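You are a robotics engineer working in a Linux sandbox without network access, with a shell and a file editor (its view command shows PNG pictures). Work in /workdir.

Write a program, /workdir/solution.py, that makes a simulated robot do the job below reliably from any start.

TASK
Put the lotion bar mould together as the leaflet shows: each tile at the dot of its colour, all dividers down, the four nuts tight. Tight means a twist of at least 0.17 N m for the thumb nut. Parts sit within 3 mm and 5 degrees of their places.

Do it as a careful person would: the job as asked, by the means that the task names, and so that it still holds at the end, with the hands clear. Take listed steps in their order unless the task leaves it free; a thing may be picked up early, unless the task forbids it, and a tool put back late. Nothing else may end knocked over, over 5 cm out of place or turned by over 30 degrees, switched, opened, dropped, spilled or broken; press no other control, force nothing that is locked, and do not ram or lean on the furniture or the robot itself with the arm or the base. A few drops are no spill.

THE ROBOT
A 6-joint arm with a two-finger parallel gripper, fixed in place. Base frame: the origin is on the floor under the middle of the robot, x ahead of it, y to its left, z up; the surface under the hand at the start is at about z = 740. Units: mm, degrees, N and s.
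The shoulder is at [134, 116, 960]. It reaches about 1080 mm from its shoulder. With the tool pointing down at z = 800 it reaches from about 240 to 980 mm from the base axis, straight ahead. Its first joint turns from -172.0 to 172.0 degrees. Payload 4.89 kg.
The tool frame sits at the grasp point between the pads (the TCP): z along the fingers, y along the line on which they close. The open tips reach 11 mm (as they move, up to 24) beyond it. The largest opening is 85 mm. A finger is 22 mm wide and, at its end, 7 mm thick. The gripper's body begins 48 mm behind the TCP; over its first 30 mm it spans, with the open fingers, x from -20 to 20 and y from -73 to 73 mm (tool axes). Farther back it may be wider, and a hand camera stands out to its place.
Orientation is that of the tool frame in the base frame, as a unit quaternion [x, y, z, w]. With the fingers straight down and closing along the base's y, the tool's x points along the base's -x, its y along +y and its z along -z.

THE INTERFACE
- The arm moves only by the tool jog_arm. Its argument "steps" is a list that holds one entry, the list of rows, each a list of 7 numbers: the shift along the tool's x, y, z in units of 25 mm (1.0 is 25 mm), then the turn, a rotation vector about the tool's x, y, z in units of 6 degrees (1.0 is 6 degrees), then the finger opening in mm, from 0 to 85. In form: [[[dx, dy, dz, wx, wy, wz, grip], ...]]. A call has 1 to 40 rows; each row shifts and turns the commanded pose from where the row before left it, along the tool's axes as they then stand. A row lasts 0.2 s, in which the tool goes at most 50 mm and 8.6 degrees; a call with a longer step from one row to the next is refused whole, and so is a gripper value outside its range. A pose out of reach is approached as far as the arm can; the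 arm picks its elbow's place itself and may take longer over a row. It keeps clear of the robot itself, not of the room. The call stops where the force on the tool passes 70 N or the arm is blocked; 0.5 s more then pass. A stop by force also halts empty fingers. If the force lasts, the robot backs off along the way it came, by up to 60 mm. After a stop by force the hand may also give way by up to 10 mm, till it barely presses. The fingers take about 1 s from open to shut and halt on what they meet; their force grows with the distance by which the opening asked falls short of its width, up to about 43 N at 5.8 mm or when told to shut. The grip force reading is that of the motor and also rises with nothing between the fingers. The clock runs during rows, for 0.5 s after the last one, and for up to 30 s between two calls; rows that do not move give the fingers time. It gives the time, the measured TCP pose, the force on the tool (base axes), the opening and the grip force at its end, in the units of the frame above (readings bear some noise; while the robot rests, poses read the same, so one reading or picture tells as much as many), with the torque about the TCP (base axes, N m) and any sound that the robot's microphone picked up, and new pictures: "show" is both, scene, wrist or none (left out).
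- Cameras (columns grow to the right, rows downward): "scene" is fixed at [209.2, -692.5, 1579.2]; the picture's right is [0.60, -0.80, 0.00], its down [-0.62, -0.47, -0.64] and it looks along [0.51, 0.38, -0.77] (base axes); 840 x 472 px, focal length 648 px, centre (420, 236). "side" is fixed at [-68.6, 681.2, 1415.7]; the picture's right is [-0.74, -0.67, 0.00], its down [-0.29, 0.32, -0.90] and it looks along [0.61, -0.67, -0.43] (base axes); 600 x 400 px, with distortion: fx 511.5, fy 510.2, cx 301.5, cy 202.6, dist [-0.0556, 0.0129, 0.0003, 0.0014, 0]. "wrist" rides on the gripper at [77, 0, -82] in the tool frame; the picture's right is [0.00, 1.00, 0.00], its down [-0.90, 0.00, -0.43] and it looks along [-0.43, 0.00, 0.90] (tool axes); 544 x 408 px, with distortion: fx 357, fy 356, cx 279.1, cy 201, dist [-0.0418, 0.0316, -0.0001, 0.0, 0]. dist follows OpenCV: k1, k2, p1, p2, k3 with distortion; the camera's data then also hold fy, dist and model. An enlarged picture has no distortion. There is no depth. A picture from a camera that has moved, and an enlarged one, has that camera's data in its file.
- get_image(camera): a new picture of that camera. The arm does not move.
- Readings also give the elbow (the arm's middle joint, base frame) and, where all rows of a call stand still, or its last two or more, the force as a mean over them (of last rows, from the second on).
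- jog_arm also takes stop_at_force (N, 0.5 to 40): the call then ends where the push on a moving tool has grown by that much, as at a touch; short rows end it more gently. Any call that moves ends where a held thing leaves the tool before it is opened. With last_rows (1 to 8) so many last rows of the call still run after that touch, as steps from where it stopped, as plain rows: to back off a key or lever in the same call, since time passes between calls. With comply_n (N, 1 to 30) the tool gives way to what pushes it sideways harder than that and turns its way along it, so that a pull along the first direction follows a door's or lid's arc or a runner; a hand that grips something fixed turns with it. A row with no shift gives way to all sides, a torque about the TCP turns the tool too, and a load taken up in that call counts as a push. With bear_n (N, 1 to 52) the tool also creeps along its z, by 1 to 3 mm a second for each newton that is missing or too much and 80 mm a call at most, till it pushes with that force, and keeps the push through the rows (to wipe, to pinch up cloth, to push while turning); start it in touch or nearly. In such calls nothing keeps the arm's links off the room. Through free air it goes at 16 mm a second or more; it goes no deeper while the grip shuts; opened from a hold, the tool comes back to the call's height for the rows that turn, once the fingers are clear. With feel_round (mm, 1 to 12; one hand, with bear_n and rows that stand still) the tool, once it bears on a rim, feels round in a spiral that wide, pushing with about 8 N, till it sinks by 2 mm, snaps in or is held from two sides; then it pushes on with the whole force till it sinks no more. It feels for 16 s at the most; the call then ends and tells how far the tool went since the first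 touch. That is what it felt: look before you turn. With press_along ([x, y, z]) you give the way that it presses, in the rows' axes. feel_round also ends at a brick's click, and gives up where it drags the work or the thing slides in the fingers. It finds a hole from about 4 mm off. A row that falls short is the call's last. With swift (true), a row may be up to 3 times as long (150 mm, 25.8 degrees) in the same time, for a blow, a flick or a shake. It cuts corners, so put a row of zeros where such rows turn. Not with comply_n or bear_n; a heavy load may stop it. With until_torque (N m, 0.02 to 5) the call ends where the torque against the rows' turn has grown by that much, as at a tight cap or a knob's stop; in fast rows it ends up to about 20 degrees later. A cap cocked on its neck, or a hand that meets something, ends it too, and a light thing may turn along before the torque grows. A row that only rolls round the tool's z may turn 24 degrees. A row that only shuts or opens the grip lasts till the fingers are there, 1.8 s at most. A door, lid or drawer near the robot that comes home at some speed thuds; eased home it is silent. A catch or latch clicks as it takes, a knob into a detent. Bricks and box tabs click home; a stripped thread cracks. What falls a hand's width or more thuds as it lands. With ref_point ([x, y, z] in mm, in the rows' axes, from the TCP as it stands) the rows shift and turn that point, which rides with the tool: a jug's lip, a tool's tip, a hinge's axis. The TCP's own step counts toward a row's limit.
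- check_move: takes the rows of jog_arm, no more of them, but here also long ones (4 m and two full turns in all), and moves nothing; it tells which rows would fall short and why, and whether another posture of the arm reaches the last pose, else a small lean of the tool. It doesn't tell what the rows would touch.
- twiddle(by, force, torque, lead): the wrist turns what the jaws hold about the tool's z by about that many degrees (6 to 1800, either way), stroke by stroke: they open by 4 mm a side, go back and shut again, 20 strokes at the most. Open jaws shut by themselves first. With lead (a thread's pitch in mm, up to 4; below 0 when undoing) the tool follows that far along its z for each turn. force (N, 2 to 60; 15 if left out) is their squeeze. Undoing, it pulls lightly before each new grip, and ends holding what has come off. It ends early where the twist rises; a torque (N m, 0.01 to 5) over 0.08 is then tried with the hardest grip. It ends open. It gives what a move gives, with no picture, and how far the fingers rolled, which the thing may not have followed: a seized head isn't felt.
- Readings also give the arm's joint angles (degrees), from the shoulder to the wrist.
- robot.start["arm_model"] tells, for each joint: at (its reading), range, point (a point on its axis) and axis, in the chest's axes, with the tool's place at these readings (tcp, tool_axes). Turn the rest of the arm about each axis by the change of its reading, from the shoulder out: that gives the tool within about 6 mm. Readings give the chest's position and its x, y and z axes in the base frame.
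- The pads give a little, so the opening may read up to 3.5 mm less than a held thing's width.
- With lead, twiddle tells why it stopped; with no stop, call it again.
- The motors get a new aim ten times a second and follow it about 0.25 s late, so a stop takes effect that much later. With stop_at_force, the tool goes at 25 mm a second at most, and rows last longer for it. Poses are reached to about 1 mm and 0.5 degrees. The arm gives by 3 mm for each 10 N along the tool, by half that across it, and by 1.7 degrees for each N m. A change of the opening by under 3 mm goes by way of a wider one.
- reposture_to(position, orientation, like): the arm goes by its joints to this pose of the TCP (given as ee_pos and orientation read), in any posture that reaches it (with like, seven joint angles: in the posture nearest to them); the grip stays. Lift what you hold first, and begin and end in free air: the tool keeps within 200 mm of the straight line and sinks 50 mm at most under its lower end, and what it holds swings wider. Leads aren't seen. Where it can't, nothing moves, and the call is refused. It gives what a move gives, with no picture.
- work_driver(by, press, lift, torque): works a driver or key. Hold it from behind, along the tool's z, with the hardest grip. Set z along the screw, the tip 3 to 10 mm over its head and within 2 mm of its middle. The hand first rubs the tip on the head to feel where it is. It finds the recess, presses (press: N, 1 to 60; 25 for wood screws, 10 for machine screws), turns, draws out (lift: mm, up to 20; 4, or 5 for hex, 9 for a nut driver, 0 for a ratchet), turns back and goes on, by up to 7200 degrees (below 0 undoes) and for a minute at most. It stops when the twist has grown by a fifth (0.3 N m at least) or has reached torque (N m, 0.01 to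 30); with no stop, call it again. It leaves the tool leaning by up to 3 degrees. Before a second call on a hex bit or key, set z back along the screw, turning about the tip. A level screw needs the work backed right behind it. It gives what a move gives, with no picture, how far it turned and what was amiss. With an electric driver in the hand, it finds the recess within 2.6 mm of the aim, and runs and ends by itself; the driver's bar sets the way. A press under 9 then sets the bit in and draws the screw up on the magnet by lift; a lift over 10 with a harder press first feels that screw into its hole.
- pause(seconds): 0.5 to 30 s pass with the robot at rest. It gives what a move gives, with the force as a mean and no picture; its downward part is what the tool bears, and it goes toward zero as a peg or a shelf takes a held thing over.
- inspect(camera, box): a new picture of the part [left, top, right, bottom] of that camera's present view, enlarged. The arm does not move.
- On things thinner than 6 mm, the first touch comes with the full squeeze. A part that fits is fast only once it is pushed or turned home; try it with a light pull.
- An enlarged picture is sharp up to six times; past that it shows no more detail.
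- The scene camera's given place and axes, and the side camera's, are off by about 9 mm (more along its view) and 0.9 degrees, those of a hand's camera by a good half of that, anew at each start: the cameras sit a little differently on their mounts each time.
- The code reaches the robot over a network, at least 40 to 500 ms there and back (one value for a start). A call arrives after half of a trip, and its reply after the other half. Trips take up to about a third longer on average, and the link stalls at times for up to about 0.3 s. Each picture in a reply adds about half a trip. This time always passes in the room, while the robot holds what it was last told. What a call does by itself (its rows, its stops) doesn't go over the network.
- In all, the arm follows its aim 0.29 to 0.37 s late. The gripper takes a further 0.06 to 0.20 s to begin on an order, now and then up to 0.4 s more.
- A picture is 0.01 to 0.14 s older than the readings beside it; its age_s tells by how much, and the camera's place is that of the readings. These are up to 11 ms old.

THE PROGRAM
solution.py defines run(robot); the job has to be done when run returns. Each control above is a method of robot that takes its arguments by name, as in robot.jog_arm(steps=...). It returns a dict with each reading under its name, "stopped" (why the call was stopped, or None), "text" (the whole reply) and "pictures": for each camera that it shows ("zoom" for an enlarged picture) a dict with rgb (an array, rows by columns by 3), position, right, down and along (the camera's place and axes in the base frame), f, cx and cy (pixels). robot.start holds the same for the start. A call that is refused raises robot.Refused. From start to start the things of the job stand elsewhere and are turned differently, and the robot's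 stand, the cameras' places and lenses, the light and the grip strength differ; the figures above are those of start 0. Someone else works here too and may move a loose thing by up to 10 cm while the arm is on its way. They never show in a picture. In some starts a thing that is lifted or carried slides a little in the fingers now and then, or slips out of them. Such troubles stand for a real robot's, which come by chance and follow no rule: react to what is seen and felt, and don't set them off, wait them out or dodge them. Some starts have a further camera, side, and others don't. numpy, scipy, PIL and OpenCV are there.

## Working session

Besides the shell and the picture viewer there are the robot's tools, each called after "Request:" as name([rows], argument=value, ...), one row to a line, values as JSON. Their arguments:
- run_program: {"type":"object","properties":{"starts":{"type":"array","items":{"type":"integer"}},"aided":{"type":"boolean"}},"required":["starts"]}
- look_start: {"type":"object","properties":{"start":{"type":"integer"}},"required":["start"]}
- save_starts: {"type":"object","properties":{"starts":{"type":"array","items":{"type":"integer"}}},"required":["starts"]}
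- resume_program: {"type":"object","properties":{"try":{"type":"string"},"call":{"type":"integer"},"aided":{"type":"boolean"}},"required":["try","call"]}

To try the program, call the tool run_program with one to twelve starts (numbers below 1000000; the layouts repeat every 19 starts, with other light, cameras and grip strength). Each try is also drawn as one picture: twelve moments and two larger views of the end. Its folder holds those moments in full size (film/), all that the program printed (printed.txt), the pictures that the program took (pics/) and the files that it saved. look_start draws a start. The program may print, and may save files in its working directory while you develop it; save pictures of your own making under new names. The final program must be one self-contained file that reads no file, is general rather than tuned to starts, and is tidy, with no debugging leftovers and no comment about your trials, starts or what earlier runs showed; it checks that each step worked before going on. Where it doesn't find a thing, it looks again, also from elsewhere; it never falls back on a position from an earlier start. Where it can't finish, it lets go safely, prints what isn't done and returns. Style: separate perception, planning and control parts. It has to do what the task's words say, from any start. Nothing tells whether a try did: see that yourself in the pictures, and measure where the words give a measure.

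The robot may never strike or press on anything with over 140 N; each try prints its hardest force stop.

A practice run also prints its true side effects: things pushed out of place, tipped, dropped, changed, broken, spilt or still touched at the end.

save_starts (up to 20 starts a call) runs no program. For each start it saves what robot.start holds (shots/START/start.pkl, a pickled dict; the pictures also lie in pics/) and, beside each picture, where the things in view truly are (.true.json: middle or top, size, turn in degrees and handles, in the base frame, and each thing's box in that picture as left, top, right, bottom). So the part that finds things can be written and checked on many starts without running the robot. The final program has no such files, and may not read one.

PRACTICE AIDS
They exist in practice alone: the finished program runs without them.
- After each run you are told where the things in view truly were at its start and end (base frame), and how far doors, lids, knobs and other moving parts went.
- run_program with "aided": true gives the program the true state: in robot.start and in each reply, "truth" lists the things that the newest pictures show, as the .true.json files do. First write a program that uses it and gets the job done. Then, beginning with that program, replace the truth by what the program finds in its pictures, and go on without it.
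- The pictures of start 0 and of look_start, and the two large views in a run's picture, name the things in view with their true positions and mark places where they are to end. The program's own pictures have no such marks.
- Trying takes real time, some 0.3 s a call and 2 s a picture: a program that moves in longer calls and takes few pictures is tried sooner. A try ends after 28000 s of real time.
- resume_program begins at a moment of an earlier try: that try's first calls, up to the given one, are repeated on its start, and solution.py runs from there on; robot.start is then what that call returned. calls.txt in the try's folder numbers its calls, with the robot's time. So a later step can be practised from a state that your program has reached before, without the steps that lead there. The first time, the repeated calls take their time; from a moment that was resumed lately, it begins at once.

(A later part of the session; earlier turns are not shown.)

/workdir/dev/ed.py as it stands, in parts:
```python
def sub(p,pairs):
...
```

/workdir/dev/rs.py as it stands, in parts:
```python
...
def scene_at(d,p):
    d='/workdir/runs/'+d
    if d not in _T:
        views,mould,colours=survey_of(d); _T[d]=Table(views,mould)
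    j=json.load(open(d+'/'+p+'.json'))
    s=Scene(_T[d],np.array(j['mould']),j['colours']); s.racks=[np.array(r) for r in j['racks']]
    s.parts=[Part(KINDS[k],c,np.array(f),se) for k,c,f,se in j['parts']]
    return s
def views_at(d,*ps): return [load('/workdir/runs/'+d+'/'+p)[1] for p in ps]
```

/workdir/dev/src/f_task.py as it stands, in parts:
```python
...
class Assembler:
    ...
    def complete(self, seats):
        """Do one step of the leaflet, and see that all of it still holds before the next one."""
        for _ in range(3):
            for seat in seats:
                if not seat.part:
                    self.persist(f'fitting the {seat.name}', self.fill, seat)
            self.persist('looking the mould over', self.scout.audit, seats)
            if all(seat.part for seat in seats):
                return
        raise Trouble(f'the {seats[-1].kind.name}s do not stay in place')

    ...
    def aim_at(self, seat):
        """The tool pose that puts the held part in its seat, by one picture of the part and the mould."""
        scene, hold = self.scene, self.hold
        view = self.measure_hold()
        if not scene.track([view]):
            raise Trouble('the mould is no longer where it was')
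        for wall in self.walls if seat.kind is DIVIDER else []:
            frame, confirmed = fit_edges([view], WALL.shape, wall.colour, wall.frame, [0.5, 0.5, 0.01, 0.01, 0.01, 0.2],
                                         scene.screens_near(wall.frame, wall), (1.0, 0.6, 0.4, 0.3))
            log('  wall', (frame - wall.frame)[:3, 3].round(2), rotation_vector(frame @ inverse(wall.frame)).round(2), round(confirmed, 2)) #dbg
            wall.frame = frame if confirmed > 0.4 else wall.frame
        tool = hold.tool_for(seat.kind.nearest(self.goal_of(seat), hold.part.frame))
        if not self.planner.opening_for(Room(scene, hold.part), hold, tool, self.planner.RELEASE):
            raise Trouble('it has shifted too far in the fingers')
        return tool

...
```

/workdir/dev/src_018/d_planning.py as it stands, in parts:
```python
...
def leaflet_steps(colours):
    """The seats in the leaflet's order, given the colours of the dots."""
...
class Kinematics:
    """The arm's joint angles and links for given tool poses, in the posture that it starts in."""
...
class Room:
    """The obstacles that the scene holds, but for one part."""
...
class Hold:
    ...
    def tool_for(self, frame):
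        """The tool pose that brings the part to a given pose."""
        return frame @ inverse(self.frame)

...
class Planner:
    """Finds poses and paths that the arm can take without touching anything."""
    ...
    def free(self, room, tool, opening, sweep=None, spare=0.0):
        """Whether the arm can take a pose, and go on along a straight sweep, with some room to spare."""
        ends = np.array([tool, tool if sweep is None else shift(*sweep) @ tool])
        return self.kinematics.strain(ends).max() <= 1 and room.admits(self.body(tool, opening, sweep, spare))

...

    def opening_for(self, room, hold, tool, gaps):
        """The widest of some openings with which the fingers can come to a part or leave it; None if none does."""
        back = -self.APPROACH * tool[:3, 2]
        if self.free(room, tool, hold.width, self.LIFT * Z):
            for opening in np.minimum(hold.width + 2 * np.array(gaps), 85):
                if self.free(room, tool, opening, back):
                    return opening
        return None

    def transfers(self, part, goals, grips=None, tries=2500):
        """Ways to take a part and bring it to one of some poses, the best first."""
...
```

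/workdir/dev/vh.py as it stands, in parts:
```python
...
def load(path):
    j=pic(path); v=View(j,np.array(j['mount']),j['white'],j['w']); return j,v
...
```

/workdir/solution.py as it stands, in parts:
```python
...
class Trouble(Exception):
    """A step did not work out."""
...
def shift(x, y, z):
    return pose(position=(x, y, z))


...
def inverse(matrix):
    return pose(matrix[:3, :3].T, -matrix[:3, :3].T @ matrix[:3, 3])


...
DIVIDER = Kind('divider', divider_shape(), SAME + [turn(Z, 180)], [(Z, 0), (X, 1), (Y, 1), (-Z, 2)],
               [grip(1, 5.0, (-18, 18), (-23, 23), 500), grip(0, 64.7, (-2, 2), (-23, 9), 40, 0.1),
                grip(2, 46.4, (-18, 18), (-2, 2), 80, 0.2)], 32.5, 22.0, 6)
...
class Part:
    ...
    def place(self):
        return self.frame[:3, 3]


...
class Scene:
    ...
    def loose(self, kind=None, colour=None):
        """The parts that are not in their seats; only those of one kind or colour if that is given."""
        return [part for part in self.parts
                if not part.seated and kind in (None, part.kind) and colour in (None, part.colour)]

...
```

```bash
cd /workdir/runs; for f in 019_*/log.txt; do echo "## $f"; awk '/^== fitting the divider/{on=1} /^== fitting the nut/{on=0} on && (/^==/||/CHAOS/||/in hand thin/||/probe/||/left /||/^!!/||/feel_round/)' $f | grep -v "jog .*left the tool" | cut -c1-110 | sed 's/fitting the //; s/  */ /g' | tr '\n' '|' | sed 's/|==/\n==/g'; echo; done | cut -c1-420
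```

```text
## 019_start0/log.txt
== divider 1 0|CHAOS slide [ 0. 0. 12.] [0. 0. 0.]| in hand thin 11.0 [ 0.42 0.34 11.12] [0.08 0.12 0.03] 0.82 0.78| left 7.67 [0.62 0.11]
== divider 2 0|CHAOS side [-2.3 0. 4.1] [0. 0. 0.]| in hand thin 1.5 [0.04 0.55 0.03] [ 0.01 -0.07 0.08] 0.75 0.61| left 4.08 [-0.58 -0.76]
== divider 3 0|CHAOS slide [ 0. 0. 11.] [0. 0. 0.]| in hand thin 17.5 [-0.38 0.38 17.47] [-0.03 -0. -0.01] 0.8 0.73| left 0.88 [ 0.14 -0. ]
== divider 4 0|CHAOS side [3. 0. 4.4] [0. 0. 0.]| in hand thin 6.5 [1.84 0.33 6.28] [-0.06 -0.06 -0.03] 0.82 0.8| left -1.38 [ 0.53 -0.27]
== divider 5 0| in hand thin -1.0 [-0.48 0.44 -0.05] [-0.05 0.13 0.03] 0.89 0.85|CHAOS drop [-5.5 0.3 0. ]|!! it does not sit right
== divider 5 1| in hand thin -0.5 [0.03 0.43 0.03] [-0.02 -0.03 0.05] 0.81 0.82| left 0.17 [0.39 0.21]
== divider 6 0| in hand thin -0.5 [-0.3 0.44 -0.04] [-0.08 0.14 0.03] 0.87 0.89|!! it has shifted too far in the fingers| in hand thin 0.0 [-0.1 -0.15 0.01] [ 0.09 0.01 -0.04] 0.73 0.82
== divider 6 1| in hand thin -0.5 [-0.2 0.42 -0.02] [-0.02 -0.06 0.04] 0.81 0.84| left 0.27 [-0.24 -0.19]
== looking the mould over 0|
## 019_start1/log.txt
== divider 1 0|CHAOS slide [ 0. -0. 12.1] [0. 0. 0.]| in hand thin 12.0 [ 0.09 0.24 12.02] [0.06 0.02 0.03] 0.79 0.7| left -0.33 [0.47 0.1 ]
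== divider 2 0|CHAOS turn [3.5 0. 0.5] [ 0. -17.1 0. ]| in hand thin 3.0 [-0.1 0.19 2.98] [ 0.01 -0.04 0.03] 0.65 0.65| left 21.4 [-0.41 -0.05]| jog 10 [ 583.4 -353.2 822.4] err [-5. -1.4 -1.8] 3.9 F [4.9, -4.1, 7.5] w 4.7 t 660.8 {'bear_n': 8, 'pre| left 19.6 [-4.91 -1.15]| left 19.7 [-4.81 -0.75]| left 19.6 [-4.71 -0.85]| left 19.8 [-4.71 -0.65]|!! it does not sit right
== divider 2 1| in hand thin -0.5 [-0.37 0.26 -0.07] [-0.03 -0.04 0.05] 0.85 0.86| left -0.34 [-0.54 -0.92]
== divider 3 0|CHAOS slide [ 0. 0. 11.9] [0. 0. 0.]| in hand thin 10.5 [ 0.4 0.1 10.5] [ 0.05 -0.1 -0. ] 0.77 0.85| left 0.49 [-0.81 0.05]
== divider 4 0|CHAOS slide [ 0. 0. 17.] [0. 0. 0.]| in hand thin 16.0 [ 0.36 0.41 16.02] [-0.02 -0.05 0.02] 0.83 0.81| left 0.54 [0.92 0.01]
== divider 5 0| in hand thin -1.0 [ 0.03 0.27 -0.03] [-0.04 0.03 0.06] 0.82 0.85| left -0.34 [ 0.18 -0.47]
== divider 6 0|CHAOS side [-2.1 -0. 1.7] [0. 0. 0.]| in hand thin -1.5 [-0.48 0.21 -0.07] [0.02 0.19 0.03] 0.77 0.69| probe 0 0 0 [-0.67 0.62 -4.14]| probe 0 0 0 [ 0.23 0.62 -2.74]| probe 1 0 0 [ 1.33 0.12 -1.54]| probe -1 0 0 [-0.97 -0.18 -8.14]| probe 0 1 0 [-0.37 1.52 -1.64]| probe 0 -1 0 [ 0.33 -0.98 -2.04]| probe 0 0 0.5 [-0.67 -0.48 -1.44]| probe 0 0 -0.5 [-0.47 -0.28 -3.74]| in hand thin 0.0 [ 0.12 0.04 -0.02]
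== looking the mould over 0|
## 019_start2/log.txt
== divider 1 0|CHAOS turn [-1. 0. 0.] [0. 4.7 0. ]| in hand thin -3.0 [0.66 0.14 0.06] [-0.01 0.03 0.03] 0.83 0.55| probe 0 0 0 [-0.21 -0.47 -5.12]| probe 0 0 0 [ 0.39 -0.17 -7.92]| left 2.48 [ 0.99 -0.47]
== divider 2 0|CHAOS turn [2.3 0. 0.2] [ 0. -11.3 0. ]|!! a move ended early: stopped in row 16: the held thing left the tool; the commanded pose is now the measured
== divider 2 1|!! the fingers did not shut on it as planned
== divider 2 2| in hand thin 0.5 [0.4 0.14 0.02] [-0.02 -0. 0.03] 0.92 0.78| left 0.62 [-0.36 -0.56]
== divider 3 0|CHAOS slide [ 0. 0. 14.9] [0. 0. 0.]| in hand thin 13.5 [ 0.27 -0. 13.51] [ 0.01 -0.03 -0.02] 0.72 0.78| left 1.67 [ 0.49 -0.17]
== divider 4 0| in hand thin -1.0 [-0.29 0.13 -0.05] [0.02 0.05 0.02] 0.79 0.78|CHAOS drop [-9.1 -0.1 0. ]|!! it does not sit right
== divider 4 1| in hand thin 0.5 [0.38 0.12 0.02] [ 0.02 -0.06 0.02] 0.87 0.86| left 0.28 [-0.46 -0.6 ]
== divider 5 0|CHAOS slide [ 0. 0. 10.6] [0. 0. 0.]| in hand thin 15.5 [ 0.14 0.19 15.5 ] [-0.04 -0.05 0.05] 0.82 0.78| left 0.55 [ 0.87 -0.2 ]
== divider 6 0| in hand thin 0.0 [0.15 0.15 0.03] [ 0.01 -0.04 0.03] 0.8 0.84| left 0.19 [0.45 0.37]
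== looking the mould over 0|
## 019_start3/log.txt
== divider 1 0|CHAOS slide [0. 0. 6.3] [0. 0. 0.]| in hand thin 11.0 [ 0.44 0.07 11.01] [-0.03 -0.1 0.03] 0.79 0.78| left 0.29 [-0.12 -0.57]
== divider 2 0| in hand thin -0.5 [-0.13 0.06 -0.07] [-0.01 0.01 0.02] 0.86 0.8|CHAOS drop [ 7.5 -0.2 0. ]|!! it does not sit right
== divider 2 1| in hand thin 0.0 [0.01 0.04 0.01] [0.01 0.04 0.01] 0.82 0.83| left 0.74 [0.43 0.89]
== divider 3 0| in hand thin 2.0 [0.25 0.06 1.96] [-0.03 -0.1 0.02] 0.87 0.8|CHAOS drop [ 6. -0.1 0. ]|!! it does not sit right
== divider 3 1| in hand thin 0.5 [ 0.07 0.04 -0.02] [-0.01 0.12 0.01] 0.83 0.8| probe 0 0 0 [-0.14 0.84 -6.79]| left 0.51 [-0.24 0.04]
== divider 4 0|CHAOS slide [ 0. 0. 11.] [0. 0. 0.]| in hand thin 10.0 [ 0.36 0.03 10.03] [-0.02 0.02 0.02] 0.84 0.79| left 1.06 [ 0.08 -0.59]
== divider 5 0|CHAOS turn [-3.5 0. 0.5] [ 0. 16.8 0. ]| in hand thin 3.5 [0.81 0.18 3.39] [0.03 0.05 0.02] 0.56 0.55| left 21.84 [ 0.16 -0.14]| jog 10 [ 673.4 -143.3 821.9] err [ 3.7 1.6 -1.8] 1.9 F [-8.8, 0.3, 7.7] w 4.8 t 1070.7 {'bear_n': 8, 'pr| left 20.04 [3.86 1.76]| left 20.24 [3.66 1.86]| left 20.04 [3.66 1.66]| left 20.14 [3.66 1.56]|!! it does not sit right
== divider 5 1| in hand thin 0.0 [0.13 0.06 0.02] [-0.02 0.05 0.02] 0.83 0.82| left 0.69 [ 0.35 -1.22]
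== divider 6 0|!! a move ended early: stopped in row 16: the held thing left the tool; the commanded pose is now the measured
== divider 6 1| in hand thin -0.5 [-0.01 -0.01 -0.05] [ 0.02 -0.06 -0. ] 0.82 0.83| left -0.12 [-0.1 -1.06]
== looking the mould over 0|
## 019_start4/log.txt
== divider 1 0|CHAOS side [-2. -0. 3.8] [0. 0. 0.]| in hand thin -0.5 [-0.07 0.13 -0.03] [0.07 0.1 0.05] 0.81 0.61| left 4.38 [-0.74 0.13]
== divider 2 0| in hand thin 0.0 [0.31 0.36 0.01] [0.07 0.02 0.08] 0.83 0.84| left -0.26 [0.11 0.09]
== divider 3 0|CHAOS side [ 2.1 -0. 0.1] [0. 0. 0.]| in hand thin 4.5 [0.25 0.53 4.46] [ 0.05 -0.1 0.12] 0.75 0.72| left -4.56 [0.42 0.42]
== divider 4 0| in hand thin -0.5 [ 0.24 0.34 -0.04] [ 0.06 -0.04 0.08] 0.83 0.77|CHAOS drop [5. 0.3 0. ]|!! it does not sit right
== divider 4 1| in hand thin -1.5 [-0.46 0.47 -0.06] [0.06 0.1 0.1 ] 0.76 0.77| left 5.51 [ 0.52 -0.07]
== divider 5 0| in hand thin -0.5 [-0.04 0.29 -0.06] [0.08 0.06 0.09] 0.83 0.78| left 0.25 [-0.03 0.03]
== divider 6 0|CHAOS slide [ 3.2 -0. 11.8] [0. 0. 0.]|!! a move ended early: stopped in row 14: the held thing left the tool; the commanded pose is now the measured
== divider 6 1| in hand thin -0.5 [-0.02 0.1 -0.03] [ 0.01 -0.11 -0.01] 0.68 0.79| left -0.14 [-0.28 -0.47]
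== looking the mould over 0|
## 019_start5/log.txt
== divider 1 0|CHAOS side [-2. 0. 3.4] [0. 0. 0.]| in hand thin -0.5 [ 0.09 -0.13 -0.01] [-0.03 -0.04 -0.02] 0.86 0.63| left 3.77 [-0.53 0.1 ]
== divider 2 0|CHAOS slide [0. 0. 4.8] [0. 0. 0.]| in hand thin 4.5 [ 0.27 -0.19 4.5 ] [-0. -0.03 -0.04] 0.77 0.79| left 0.02 [0.05 0.35]
== divider 3 0|CHAOS side [-2.7 0. 5.8] [0. 0. 0.]|!! a move ended early: stopped in row 9: the held thing left the tool; the commanded pose is now the measured 
== divider 3 1| in hand thin 0.0 [ 0.1 -0.24 -0.05] [ 0.01 -0.05 -0.05] 0.83 0.82| left 0.24 [-0.75 -0.15]
== divider 4 0| in hand thin -0.5 [-0. -0.26 -0.05] [ 0.02 -0.04 -0.05] 0.82 0.82| left -0.37 [ 0.1 -0.12]
== divider 5 0|CHAOS slide [-0. 0. 13.6] [0. 0. 0.]| in hand thin 13.0 [ 0.39 -0.17 13.06] [-0.02 0.06 -0.03] 0.71 0.82| left 0.04 [-0.28 -0.17]
== divider 6 0| in hand thin 0.0 [ 0.23 -0.26 -0.02] [ 0.01 -0.1 -0.06] 0.83 0.81|CHAOS drop [12.4 0.3 0. ]|!! it does not sit right
== divider 6 1| in hand thin 0.0 [ 0.74 -0.15 0.03] [-0. 0.09 -0.03] 0.75 0.65| left -0.27 [ 0.38 -0.33]
== looking the mould over 0|
## 019_start6/log.txt
== divider 1 0|CHAOS slide [0. 0. 5.9] [0. 0. 0.]| in hand thin 5.5 [0.31 0.11 5.53] [-0.07 -0.05 -0. ] 0.85 0.8| left 0.61 [-0.23 0.09]
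== divider 2 0|CHAOS slide [0. 0. 8.8] [0. 0. 0.]| in hand thin 8.5 [0.23 0.08 8.51] [-0.1 -0.06 -0.02] 0.85 0.82| left 0.48 [-0.28 -0.67]
== divider 3 0|CHAOS slide [ 0. 0. 13.2] [0. 0. 0.]| in hand thin 12.0 [ 0.41 0.13 12.11] [-0.02 0.19 0.02] 0.56 0.75| left 1.55 [ 0.76 -0.1 ]
== divider 4 0| in hand thin -1.5 [-0.61 -0.03 -0.09] [-0.04 0.11 -0.03] 0.82 0.82|CHAOS drop [-7.6 -0.3 0. ]|!! it does not sit right
== divider 4 1| in hand thin 0.5 [0.48 0.09 0.05] [-0.05 -0.07 -0.01] 0.83 0.77| probe 0 0 0 [ 0.84 0.38 -7.39]| left 1.21 [0.24 0.08]
== divider 5 0|CHAOS slide [1.5 0. 5.5] [0. 0. 0.]| in hand thin 5.5 [1.43 0.06 5.32] [-0.06 0.08 -0.01] 0.82 0.85| left 0.55 [-0.13 0.15]
== divider 6 0| in hand thin -0.5 [-0.01 0.04 0.01] [-0.08 0.1 -0.01] 0.84 0.84|CHAOS drop [-11.3 -0.3 0. ]|!! it does not sit right
== divider 6 1| in hand thin 0.0 [0.26 0.05 0.02] [-0.06 -0.06 -0.02] 0.85 0.78| left 0.39 [-0.68 -0.63]
== looking the mould over 0|
## 019_start76/log.txt
== divider 1 0|CHAOS slide [0. 0. 7.1] [0. 0. 0.]| in hand thin 5.0 [ 0.29 -0.07 5.02] [-0.01 -0.02 -0.03] 0.7 0.74| left 1.5 [0.53 0.56]
== divider 2 0|CHAOS slide [ 0. 0. 12.1] [0. 0. 0.]| in hand thin 9.5 [-0.08 0. 9.48] [-0.07 -0.08 -0.04] 0.76 0.76| left 2.07 [ 0.25 -0.21]
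== divider 3 0|CHAOS slide [ 0. 0. 11.5] [0. 0. 0.]| in hand thin 11.5 [ 0.33 -0.09 11.54] [-0.07 0.11 -0.07] 0.82 0.78| left -0.48 [-0.23 0.26]
== divider 4 0|CHAOS slide [ 2.9 0. 11. ] [0. 0. 0.]| in hand thin 9.5 [ 2.3 -0.08 9.14] [-0.05 0.11 -0.05] 0.84 0.69| left 1.23 [0.17 0.04]
== divider 5 0|CHAOS slide [ 3.8 -0. 14. ] [0. 0. 0.]| in hand thin 13.0 [ 3.31 -0.04 12.53] [-0.1 0.02 -0.05] 0.76 0.74| left 0.81 [-0.15 -0.07]
== divider 6 0| in hand thin 0.5 [ 0.46 -0.03 0.02] [-0.09 -0.14 -0.03] 0.83 0.83| left 1.79 [ 0.47 -0.34]
== looking the mould over 0|
```

```bash
cd /workdir/runs; awk '/^== fitting the divider 5 1/{on=1} /^== fitting the divider 6 1/{on=0} on' 019_start0/log.txt | cut -c1-190; cd ../dev; export OMP_NUM_THREADS=1
```

```text
== fitting the divider 5 1
    jog 15 [ 602.1 -168.7  918. ] err [ 0.3  0.3 -0.6] 0.2 F [0.0, -0.3, -0.3] w 85.2 t 941.7   
    p100 bias [ 0.98  0.84 -0.3 ]
    jog 15 [ 713.4 -199.9  938.9] err [-0.2 -0.4 -0.3] 0.3 F [1.0, -0.2, 0.2] w 85.2 t 946.4   
    p101 bias [ 0.42  1.1  -0.59]
  tumbled 0.47 0.76
  review True white [ 682.  -191.1  789. ] ('divider', array([ 681.3, -190.7,  786. ]), array([38.9,  0. ])) 0.76
found white [ 651. -173.  765.] ('divider', array([ 655., -170.,  751.]), 0.47)
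  pick [ 681.3 -190.7  786. ] w 5.0 23.0 [-0.   0.  24.9] lean 39 to [ 683. -191.  771.]
    jog 12 [ 728.4 -190.7  844.3] err [ 0.1 -0.5 -0.7] 0.2 F [0.0, -0.2, 0.6] w 23.7 t 959.8   
    p102 bias [ 0.12  0.96 -0.28]
  before [-0.3  0.  -0. ] [0.   0.   0.11] 0.89
    jog 3 [ 718.6 -190.7  832.6] err [-0.  -0.4  0.5] 0.2 F [-0.1, 0.1, 0.2] w 23.7 t 961.9 {'stop_at_force': 8}  
    jog 9 [ 696.6 -190.7  805.4] err [-0.  -0.1 -0.1] 0.3 F [0.5, -0.6, 0.7] w 23.7 t 964.6 {'stop_at_force': 8}  
    jog 2 [ 696.6 -190.7  805.4] err [-0.   0.1 -0.1] 0.2 F [-0.2, 0.3, -0.2] w 4.8 t 966.6   
    jog 13 [ 696.6 -190.7  853.9] err [ 0.4 -0.5 -0.2] 0.2 F [0.3, -0.4, -0.1] w 4.8 t 970.1 {'stop_at_force': 6}  
    jog 14 [ 683.4 -191.2  852.6] err [ 0.3 -0.  -0.7] 0.2 F [-0.2, -0.5, 0.3] w 4.8 t 974.1   
    p103 bias [ 0.35  1.11 -0.66]
  in hand thin -0.5 [0.03 0.43 0.03] [-0.02 -0.03  0.05] 0.81 0.82
  track 5 0 [-0.11  0.33] 0.01 [0.03 0.14]
  wall [-0.12  0.21 -0.  ] [ 0. -0. -0.] 0.81
  wall [ 0.05 -0.04 -0.  ] [-0.    0.   -0.01] 0.84
    jog 7 [ 683.4 -191.2  831.7] err [ 0.1 -0.4 -0.2] 0.3 F [1.0, 0.0, -0.4] w 4.8 t 977.6 {'stop_at_force': 6}  
    jog 3 [ 683.4 -191.2  831.7] err [ 0.1 -0.4 -0. ] 0.3 F [0.7, -0.4, 1.0] w 4.8 t 979.1   
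    jog 10 [ 683.4 -191.4  822.7] err [ 0.1  1.  -0. ] 0.1 F [-0.5, 0.4, 0.5] w 4.8 t 982.0 {'stop_at_force': 3}  
    jog 16 [ 683.4 -191.2  791.2] err [0.3 0.2 5.2] 0.2 F [0.5, -0.4, 1.0] w 4.8 t 986.1 {'stop_at_force': 6} stopped in row 16: the force on the tool changed by as much as was asked; the co
  left 0.17 [0.39 0.21]
    jog 2 [ 683.4 -191.2  796.3] err [0.3 0.2 0. ] 0.1 F [-0.5, 0.4, -0.9] w 11.1 t 987.8   
    jog 11 [ 683.4 -191.1  846.3] err [-0.3 -0.5 -0.4] 0.2 F [-0.2, -0.3, -0.6] w 11.1 t 991.0 {'stop_at_force': 20}  
    jog 12 [ 603.2 -168.7  900.4] err [ 0.7  0.2 -0.4] 0.2 F [-0.6, 0.6, -0.2] w 85.3 t 994.7   
    p104 bias [ 0.71  0.69 -0.34]
    jog 15 [ 714.5 -199.8  921.2] err [ 0.1 -0.3  0. ] 0.4 F [-0.6, -0.5, -0.2] w 85.3 t 999.3   
    p105 bias [ 0.3   0.99 -0.36]
  track 5 0 [ 0.11 -0.21] -0.07 [0.17 0.13]
  check white divider [0.41 0.36 0.59] [-0.3   0.23  0.57] 0.88 0.84 0.8 0.47 0.81 0.77 0.49 0.64
== fitting the divider 6 0
    jog 16 [ 715.5 -624.7  901.3] err [ 0.4  0.1 -0.6] 0.2 F [0.4, -0.4, -0.8] w 85.3 t 1006.0   
    p106 bias [ 0.93  0.91 -0.2 ]
    jog 16 [ 761.5 -593.   918.3] err [-0.5 -0.  -1.1] 0.2 F [-0.2, 0.1, 0.4] w 85.3 t 1010.8   
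    p107 bias [ 0.87  0.59 -0.47]
  review True white [ 798.4 -621.6  772.2] ('divider', array([ 798.6, -621.7,  772.2]), array([0., 0.])) 0.79
  pick [ 798.6 -621.7  772.2] w 5.0 23.0 [-10.3   0.   23.8] lean 30 to [ 683. -154.  771.]
    jog 11 [ 763.3 -621.7  839.3] err [-0.2 -0.6 -1.3] 0.2 F [0.4, 0.2, -0.6] w 22.7 t 1016.8   
    p108 bias [ 0.69  0.89 -0.18]
  before [-0.01  0.15  0.  ] [-0.  -0.   0.1] 0.88
    jog 3 [ 770.8 -621.6  826.4] err [ 0.   0.6 -0.4] 0.2 F [-0.5, -0.8, 0.3] w 22.7 t 1018.9 {'stop_at_force': 8}  
    jog 9 [ 788.3 -621.6  796. ] err [-0.4 -0.2  0.2] 0.2 F [0.3, 0.4, -0.3] w 22.7 t 1021.5 {'stop_at_force': 8}  
    jog 2 [ 788.2 -621.6  796.1] err [-0.4 -0.2  0. ] 0.2 F [0.2, -0.3, 0.7] w 5.0 t 1023.5   
    jog 5 [ 788.1 -621.7  812.1] err [-0.3 -0.1 -0.7] 0.1 F [-1.1, -0.4, 0.8] w 5.0 t 1025.4 {'stop_at_force': 6}  
    jog 34 [ 672.6 -154.1  851.7] err [ 1.4  0.3 -1.2] 0.3 F [-0.4, 0.2, 0.6] w 5.0 t 1034.2   
    p109 bias [ 0.38  0.6  -0.41]
  in hand thin -0.5 [-0.3   0.44 -0.04] [-0.08  0.14  0.03] 0.87 0.89
  track none 0
  wall [-0.13 -0.02 -0.  ] [-0.   -0.    0.03] 0.87
  wall [-0.39 -0.08 -0.  ] [-0.    0.    0.05] 0.9
!! it has shifted too far in the fingers
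    jog 30 [ 488.4 -156.8  818.9] err [ 1.3  0.5 -1.2] 0.2 F [-0.2, -0.4, 0.7] w 5.0 t 1042.9   
    p110 bias [ 0.37  0.1  -0.38]
  in hand thin 0.0 [-0.1  -0.15  0.01] [ 0.09  0.01 -0.04] 0.73 0.82
    jog 7 [ 488.5 -156.8  798.9] err [ 1.1 -0.2 -1.7] 0.2 F [-0.1, 0.0, -1.1] w 5.0 t 1045.9 {'stop_at_force': 3}  
    jog 20 [ 488.5 -156.8  778.9] err [ 1.  -0.1  8.1] 0.2 F [-0.3, 0.2, 0.1] w 5.0 t 1049.1 {'stop_at_force': 3} stopped in row 12: the force on the tool changed by as much as was asked; th
    jog 2 [ 488.6 -156.8  786.9] err [ 0.9 -0.1 -0. ] 0.2 F [-0.5, -0.3, -0.4] w 11.9 t 1050.8   
    jog 11 [ 501.4 -135.   830.1] err [ 0.7 -0.3  0.1] 0.2 F [0.1, -0.1, 0.3] w 11.9 t 1054.0 {'stop_at_force': 20}  
```

```bash
cd /workdir/dev; export OMP_NUM_THREADS=1; cat > /tmp/e.py <<'E'
from ed import sub
sub('d_planning.py',[
("def opening_for(self, room, hold, tool, gaps):","def opening_for(self, room, hold, tool, gaps, spare=0.0):"),
("if self.free(room, tool, hold.width, self.LIFT * Z):","if self.free(room, tool, hold.width, self.LIFT * Z, spare):"),
("if self.free(room, tool, opening, back):","if self.free(room, tool, opening, back, spare):"),
])
sub('f_task.py',[("hold, tool, self.planner.RELEASE):\n            raise Trouble('it has shifted","hold, tool, self.planner.RELEASE, spare=-0.7):\n            raise Trouble('it has shifted")])
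E
PYTHONPATH=. python3 /tmp/e.py; cat > /tmp/t.py <<'E'
from rs import *
import lib; lib.log=lambda *a:None
s=scene_at('019_start0','p109'); v,=views_at('019_start0','p109')
print([(p.kind.name,p.place.round(),p.seated) for p in s.parts if p.kind is DIVIDER])
start=pickle.load(open(glob.glob('/workdir/shots/*/start.pkl')[0],'rb'))
pl=Planner(Kinematics(start),s); p=s.loose(DIVIDER)[0]; goal=s.mould@leaflet_steps(s.colours)[12].frame
tr=next(pl.transfers(p,[goal])); print(inverse(tr.hold.frame)[:3,3])
for d in (-1,-.5,0,.5,1):
    print(d,[[pl.opening_for(Room(s,p),tr.hold,shift(*d*a)@tr.hold.tool_for(tr.goal),pl.RELEASE,sp) for a in (X,Y)] for sp in (0,-.7)])
E
cp /tmp/t.py t_tmp.py; python3 t_tmp.py; rm t_tmp.py; ./build.sh final; awk 'length>120' ../solution.py | wc -l; grep -n "log(\|keep(\|VERBOSE\|open(" ../solution.py; python3 -m pyflakes ../solution.py 2>&1 | head; rm -rf src_020; cp -r src src_020
```

```text
[('divider', array([ 683., -228.,  771.]), True), ('divider', array([ 683., -265.,  772.]), True), ('divider', array([ 684., -302.,  772.]), True), ('divider', array([ 684., -338.,  772.]), True), ('divider', array([ 684., -191.,  772.]), True), ('divider', array([ 799., -622.,  772.]), False), ('divider', array([646.,  31., 765.]), False)]
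[-10.3    0.    23.84]
-1 [[None, 11.0], [11.0, 11.0]]
-0.5 [[11.0, 11.0], [11.0, 11.0]]
0 [[11.0, 11.0], [11.0, 11.0]]
0.5 [[11.0, 11.0], [11.0, 11.0]]
1 [[11.0, 11.0], [11.0, 11.0]]
2167 ../solution.py
0
856:        return (np.median(np.log(beside / inside)).clip(-0.05, 0.3) - 0.12) * facing ** 2
python3.13: No module named pyflakes
```

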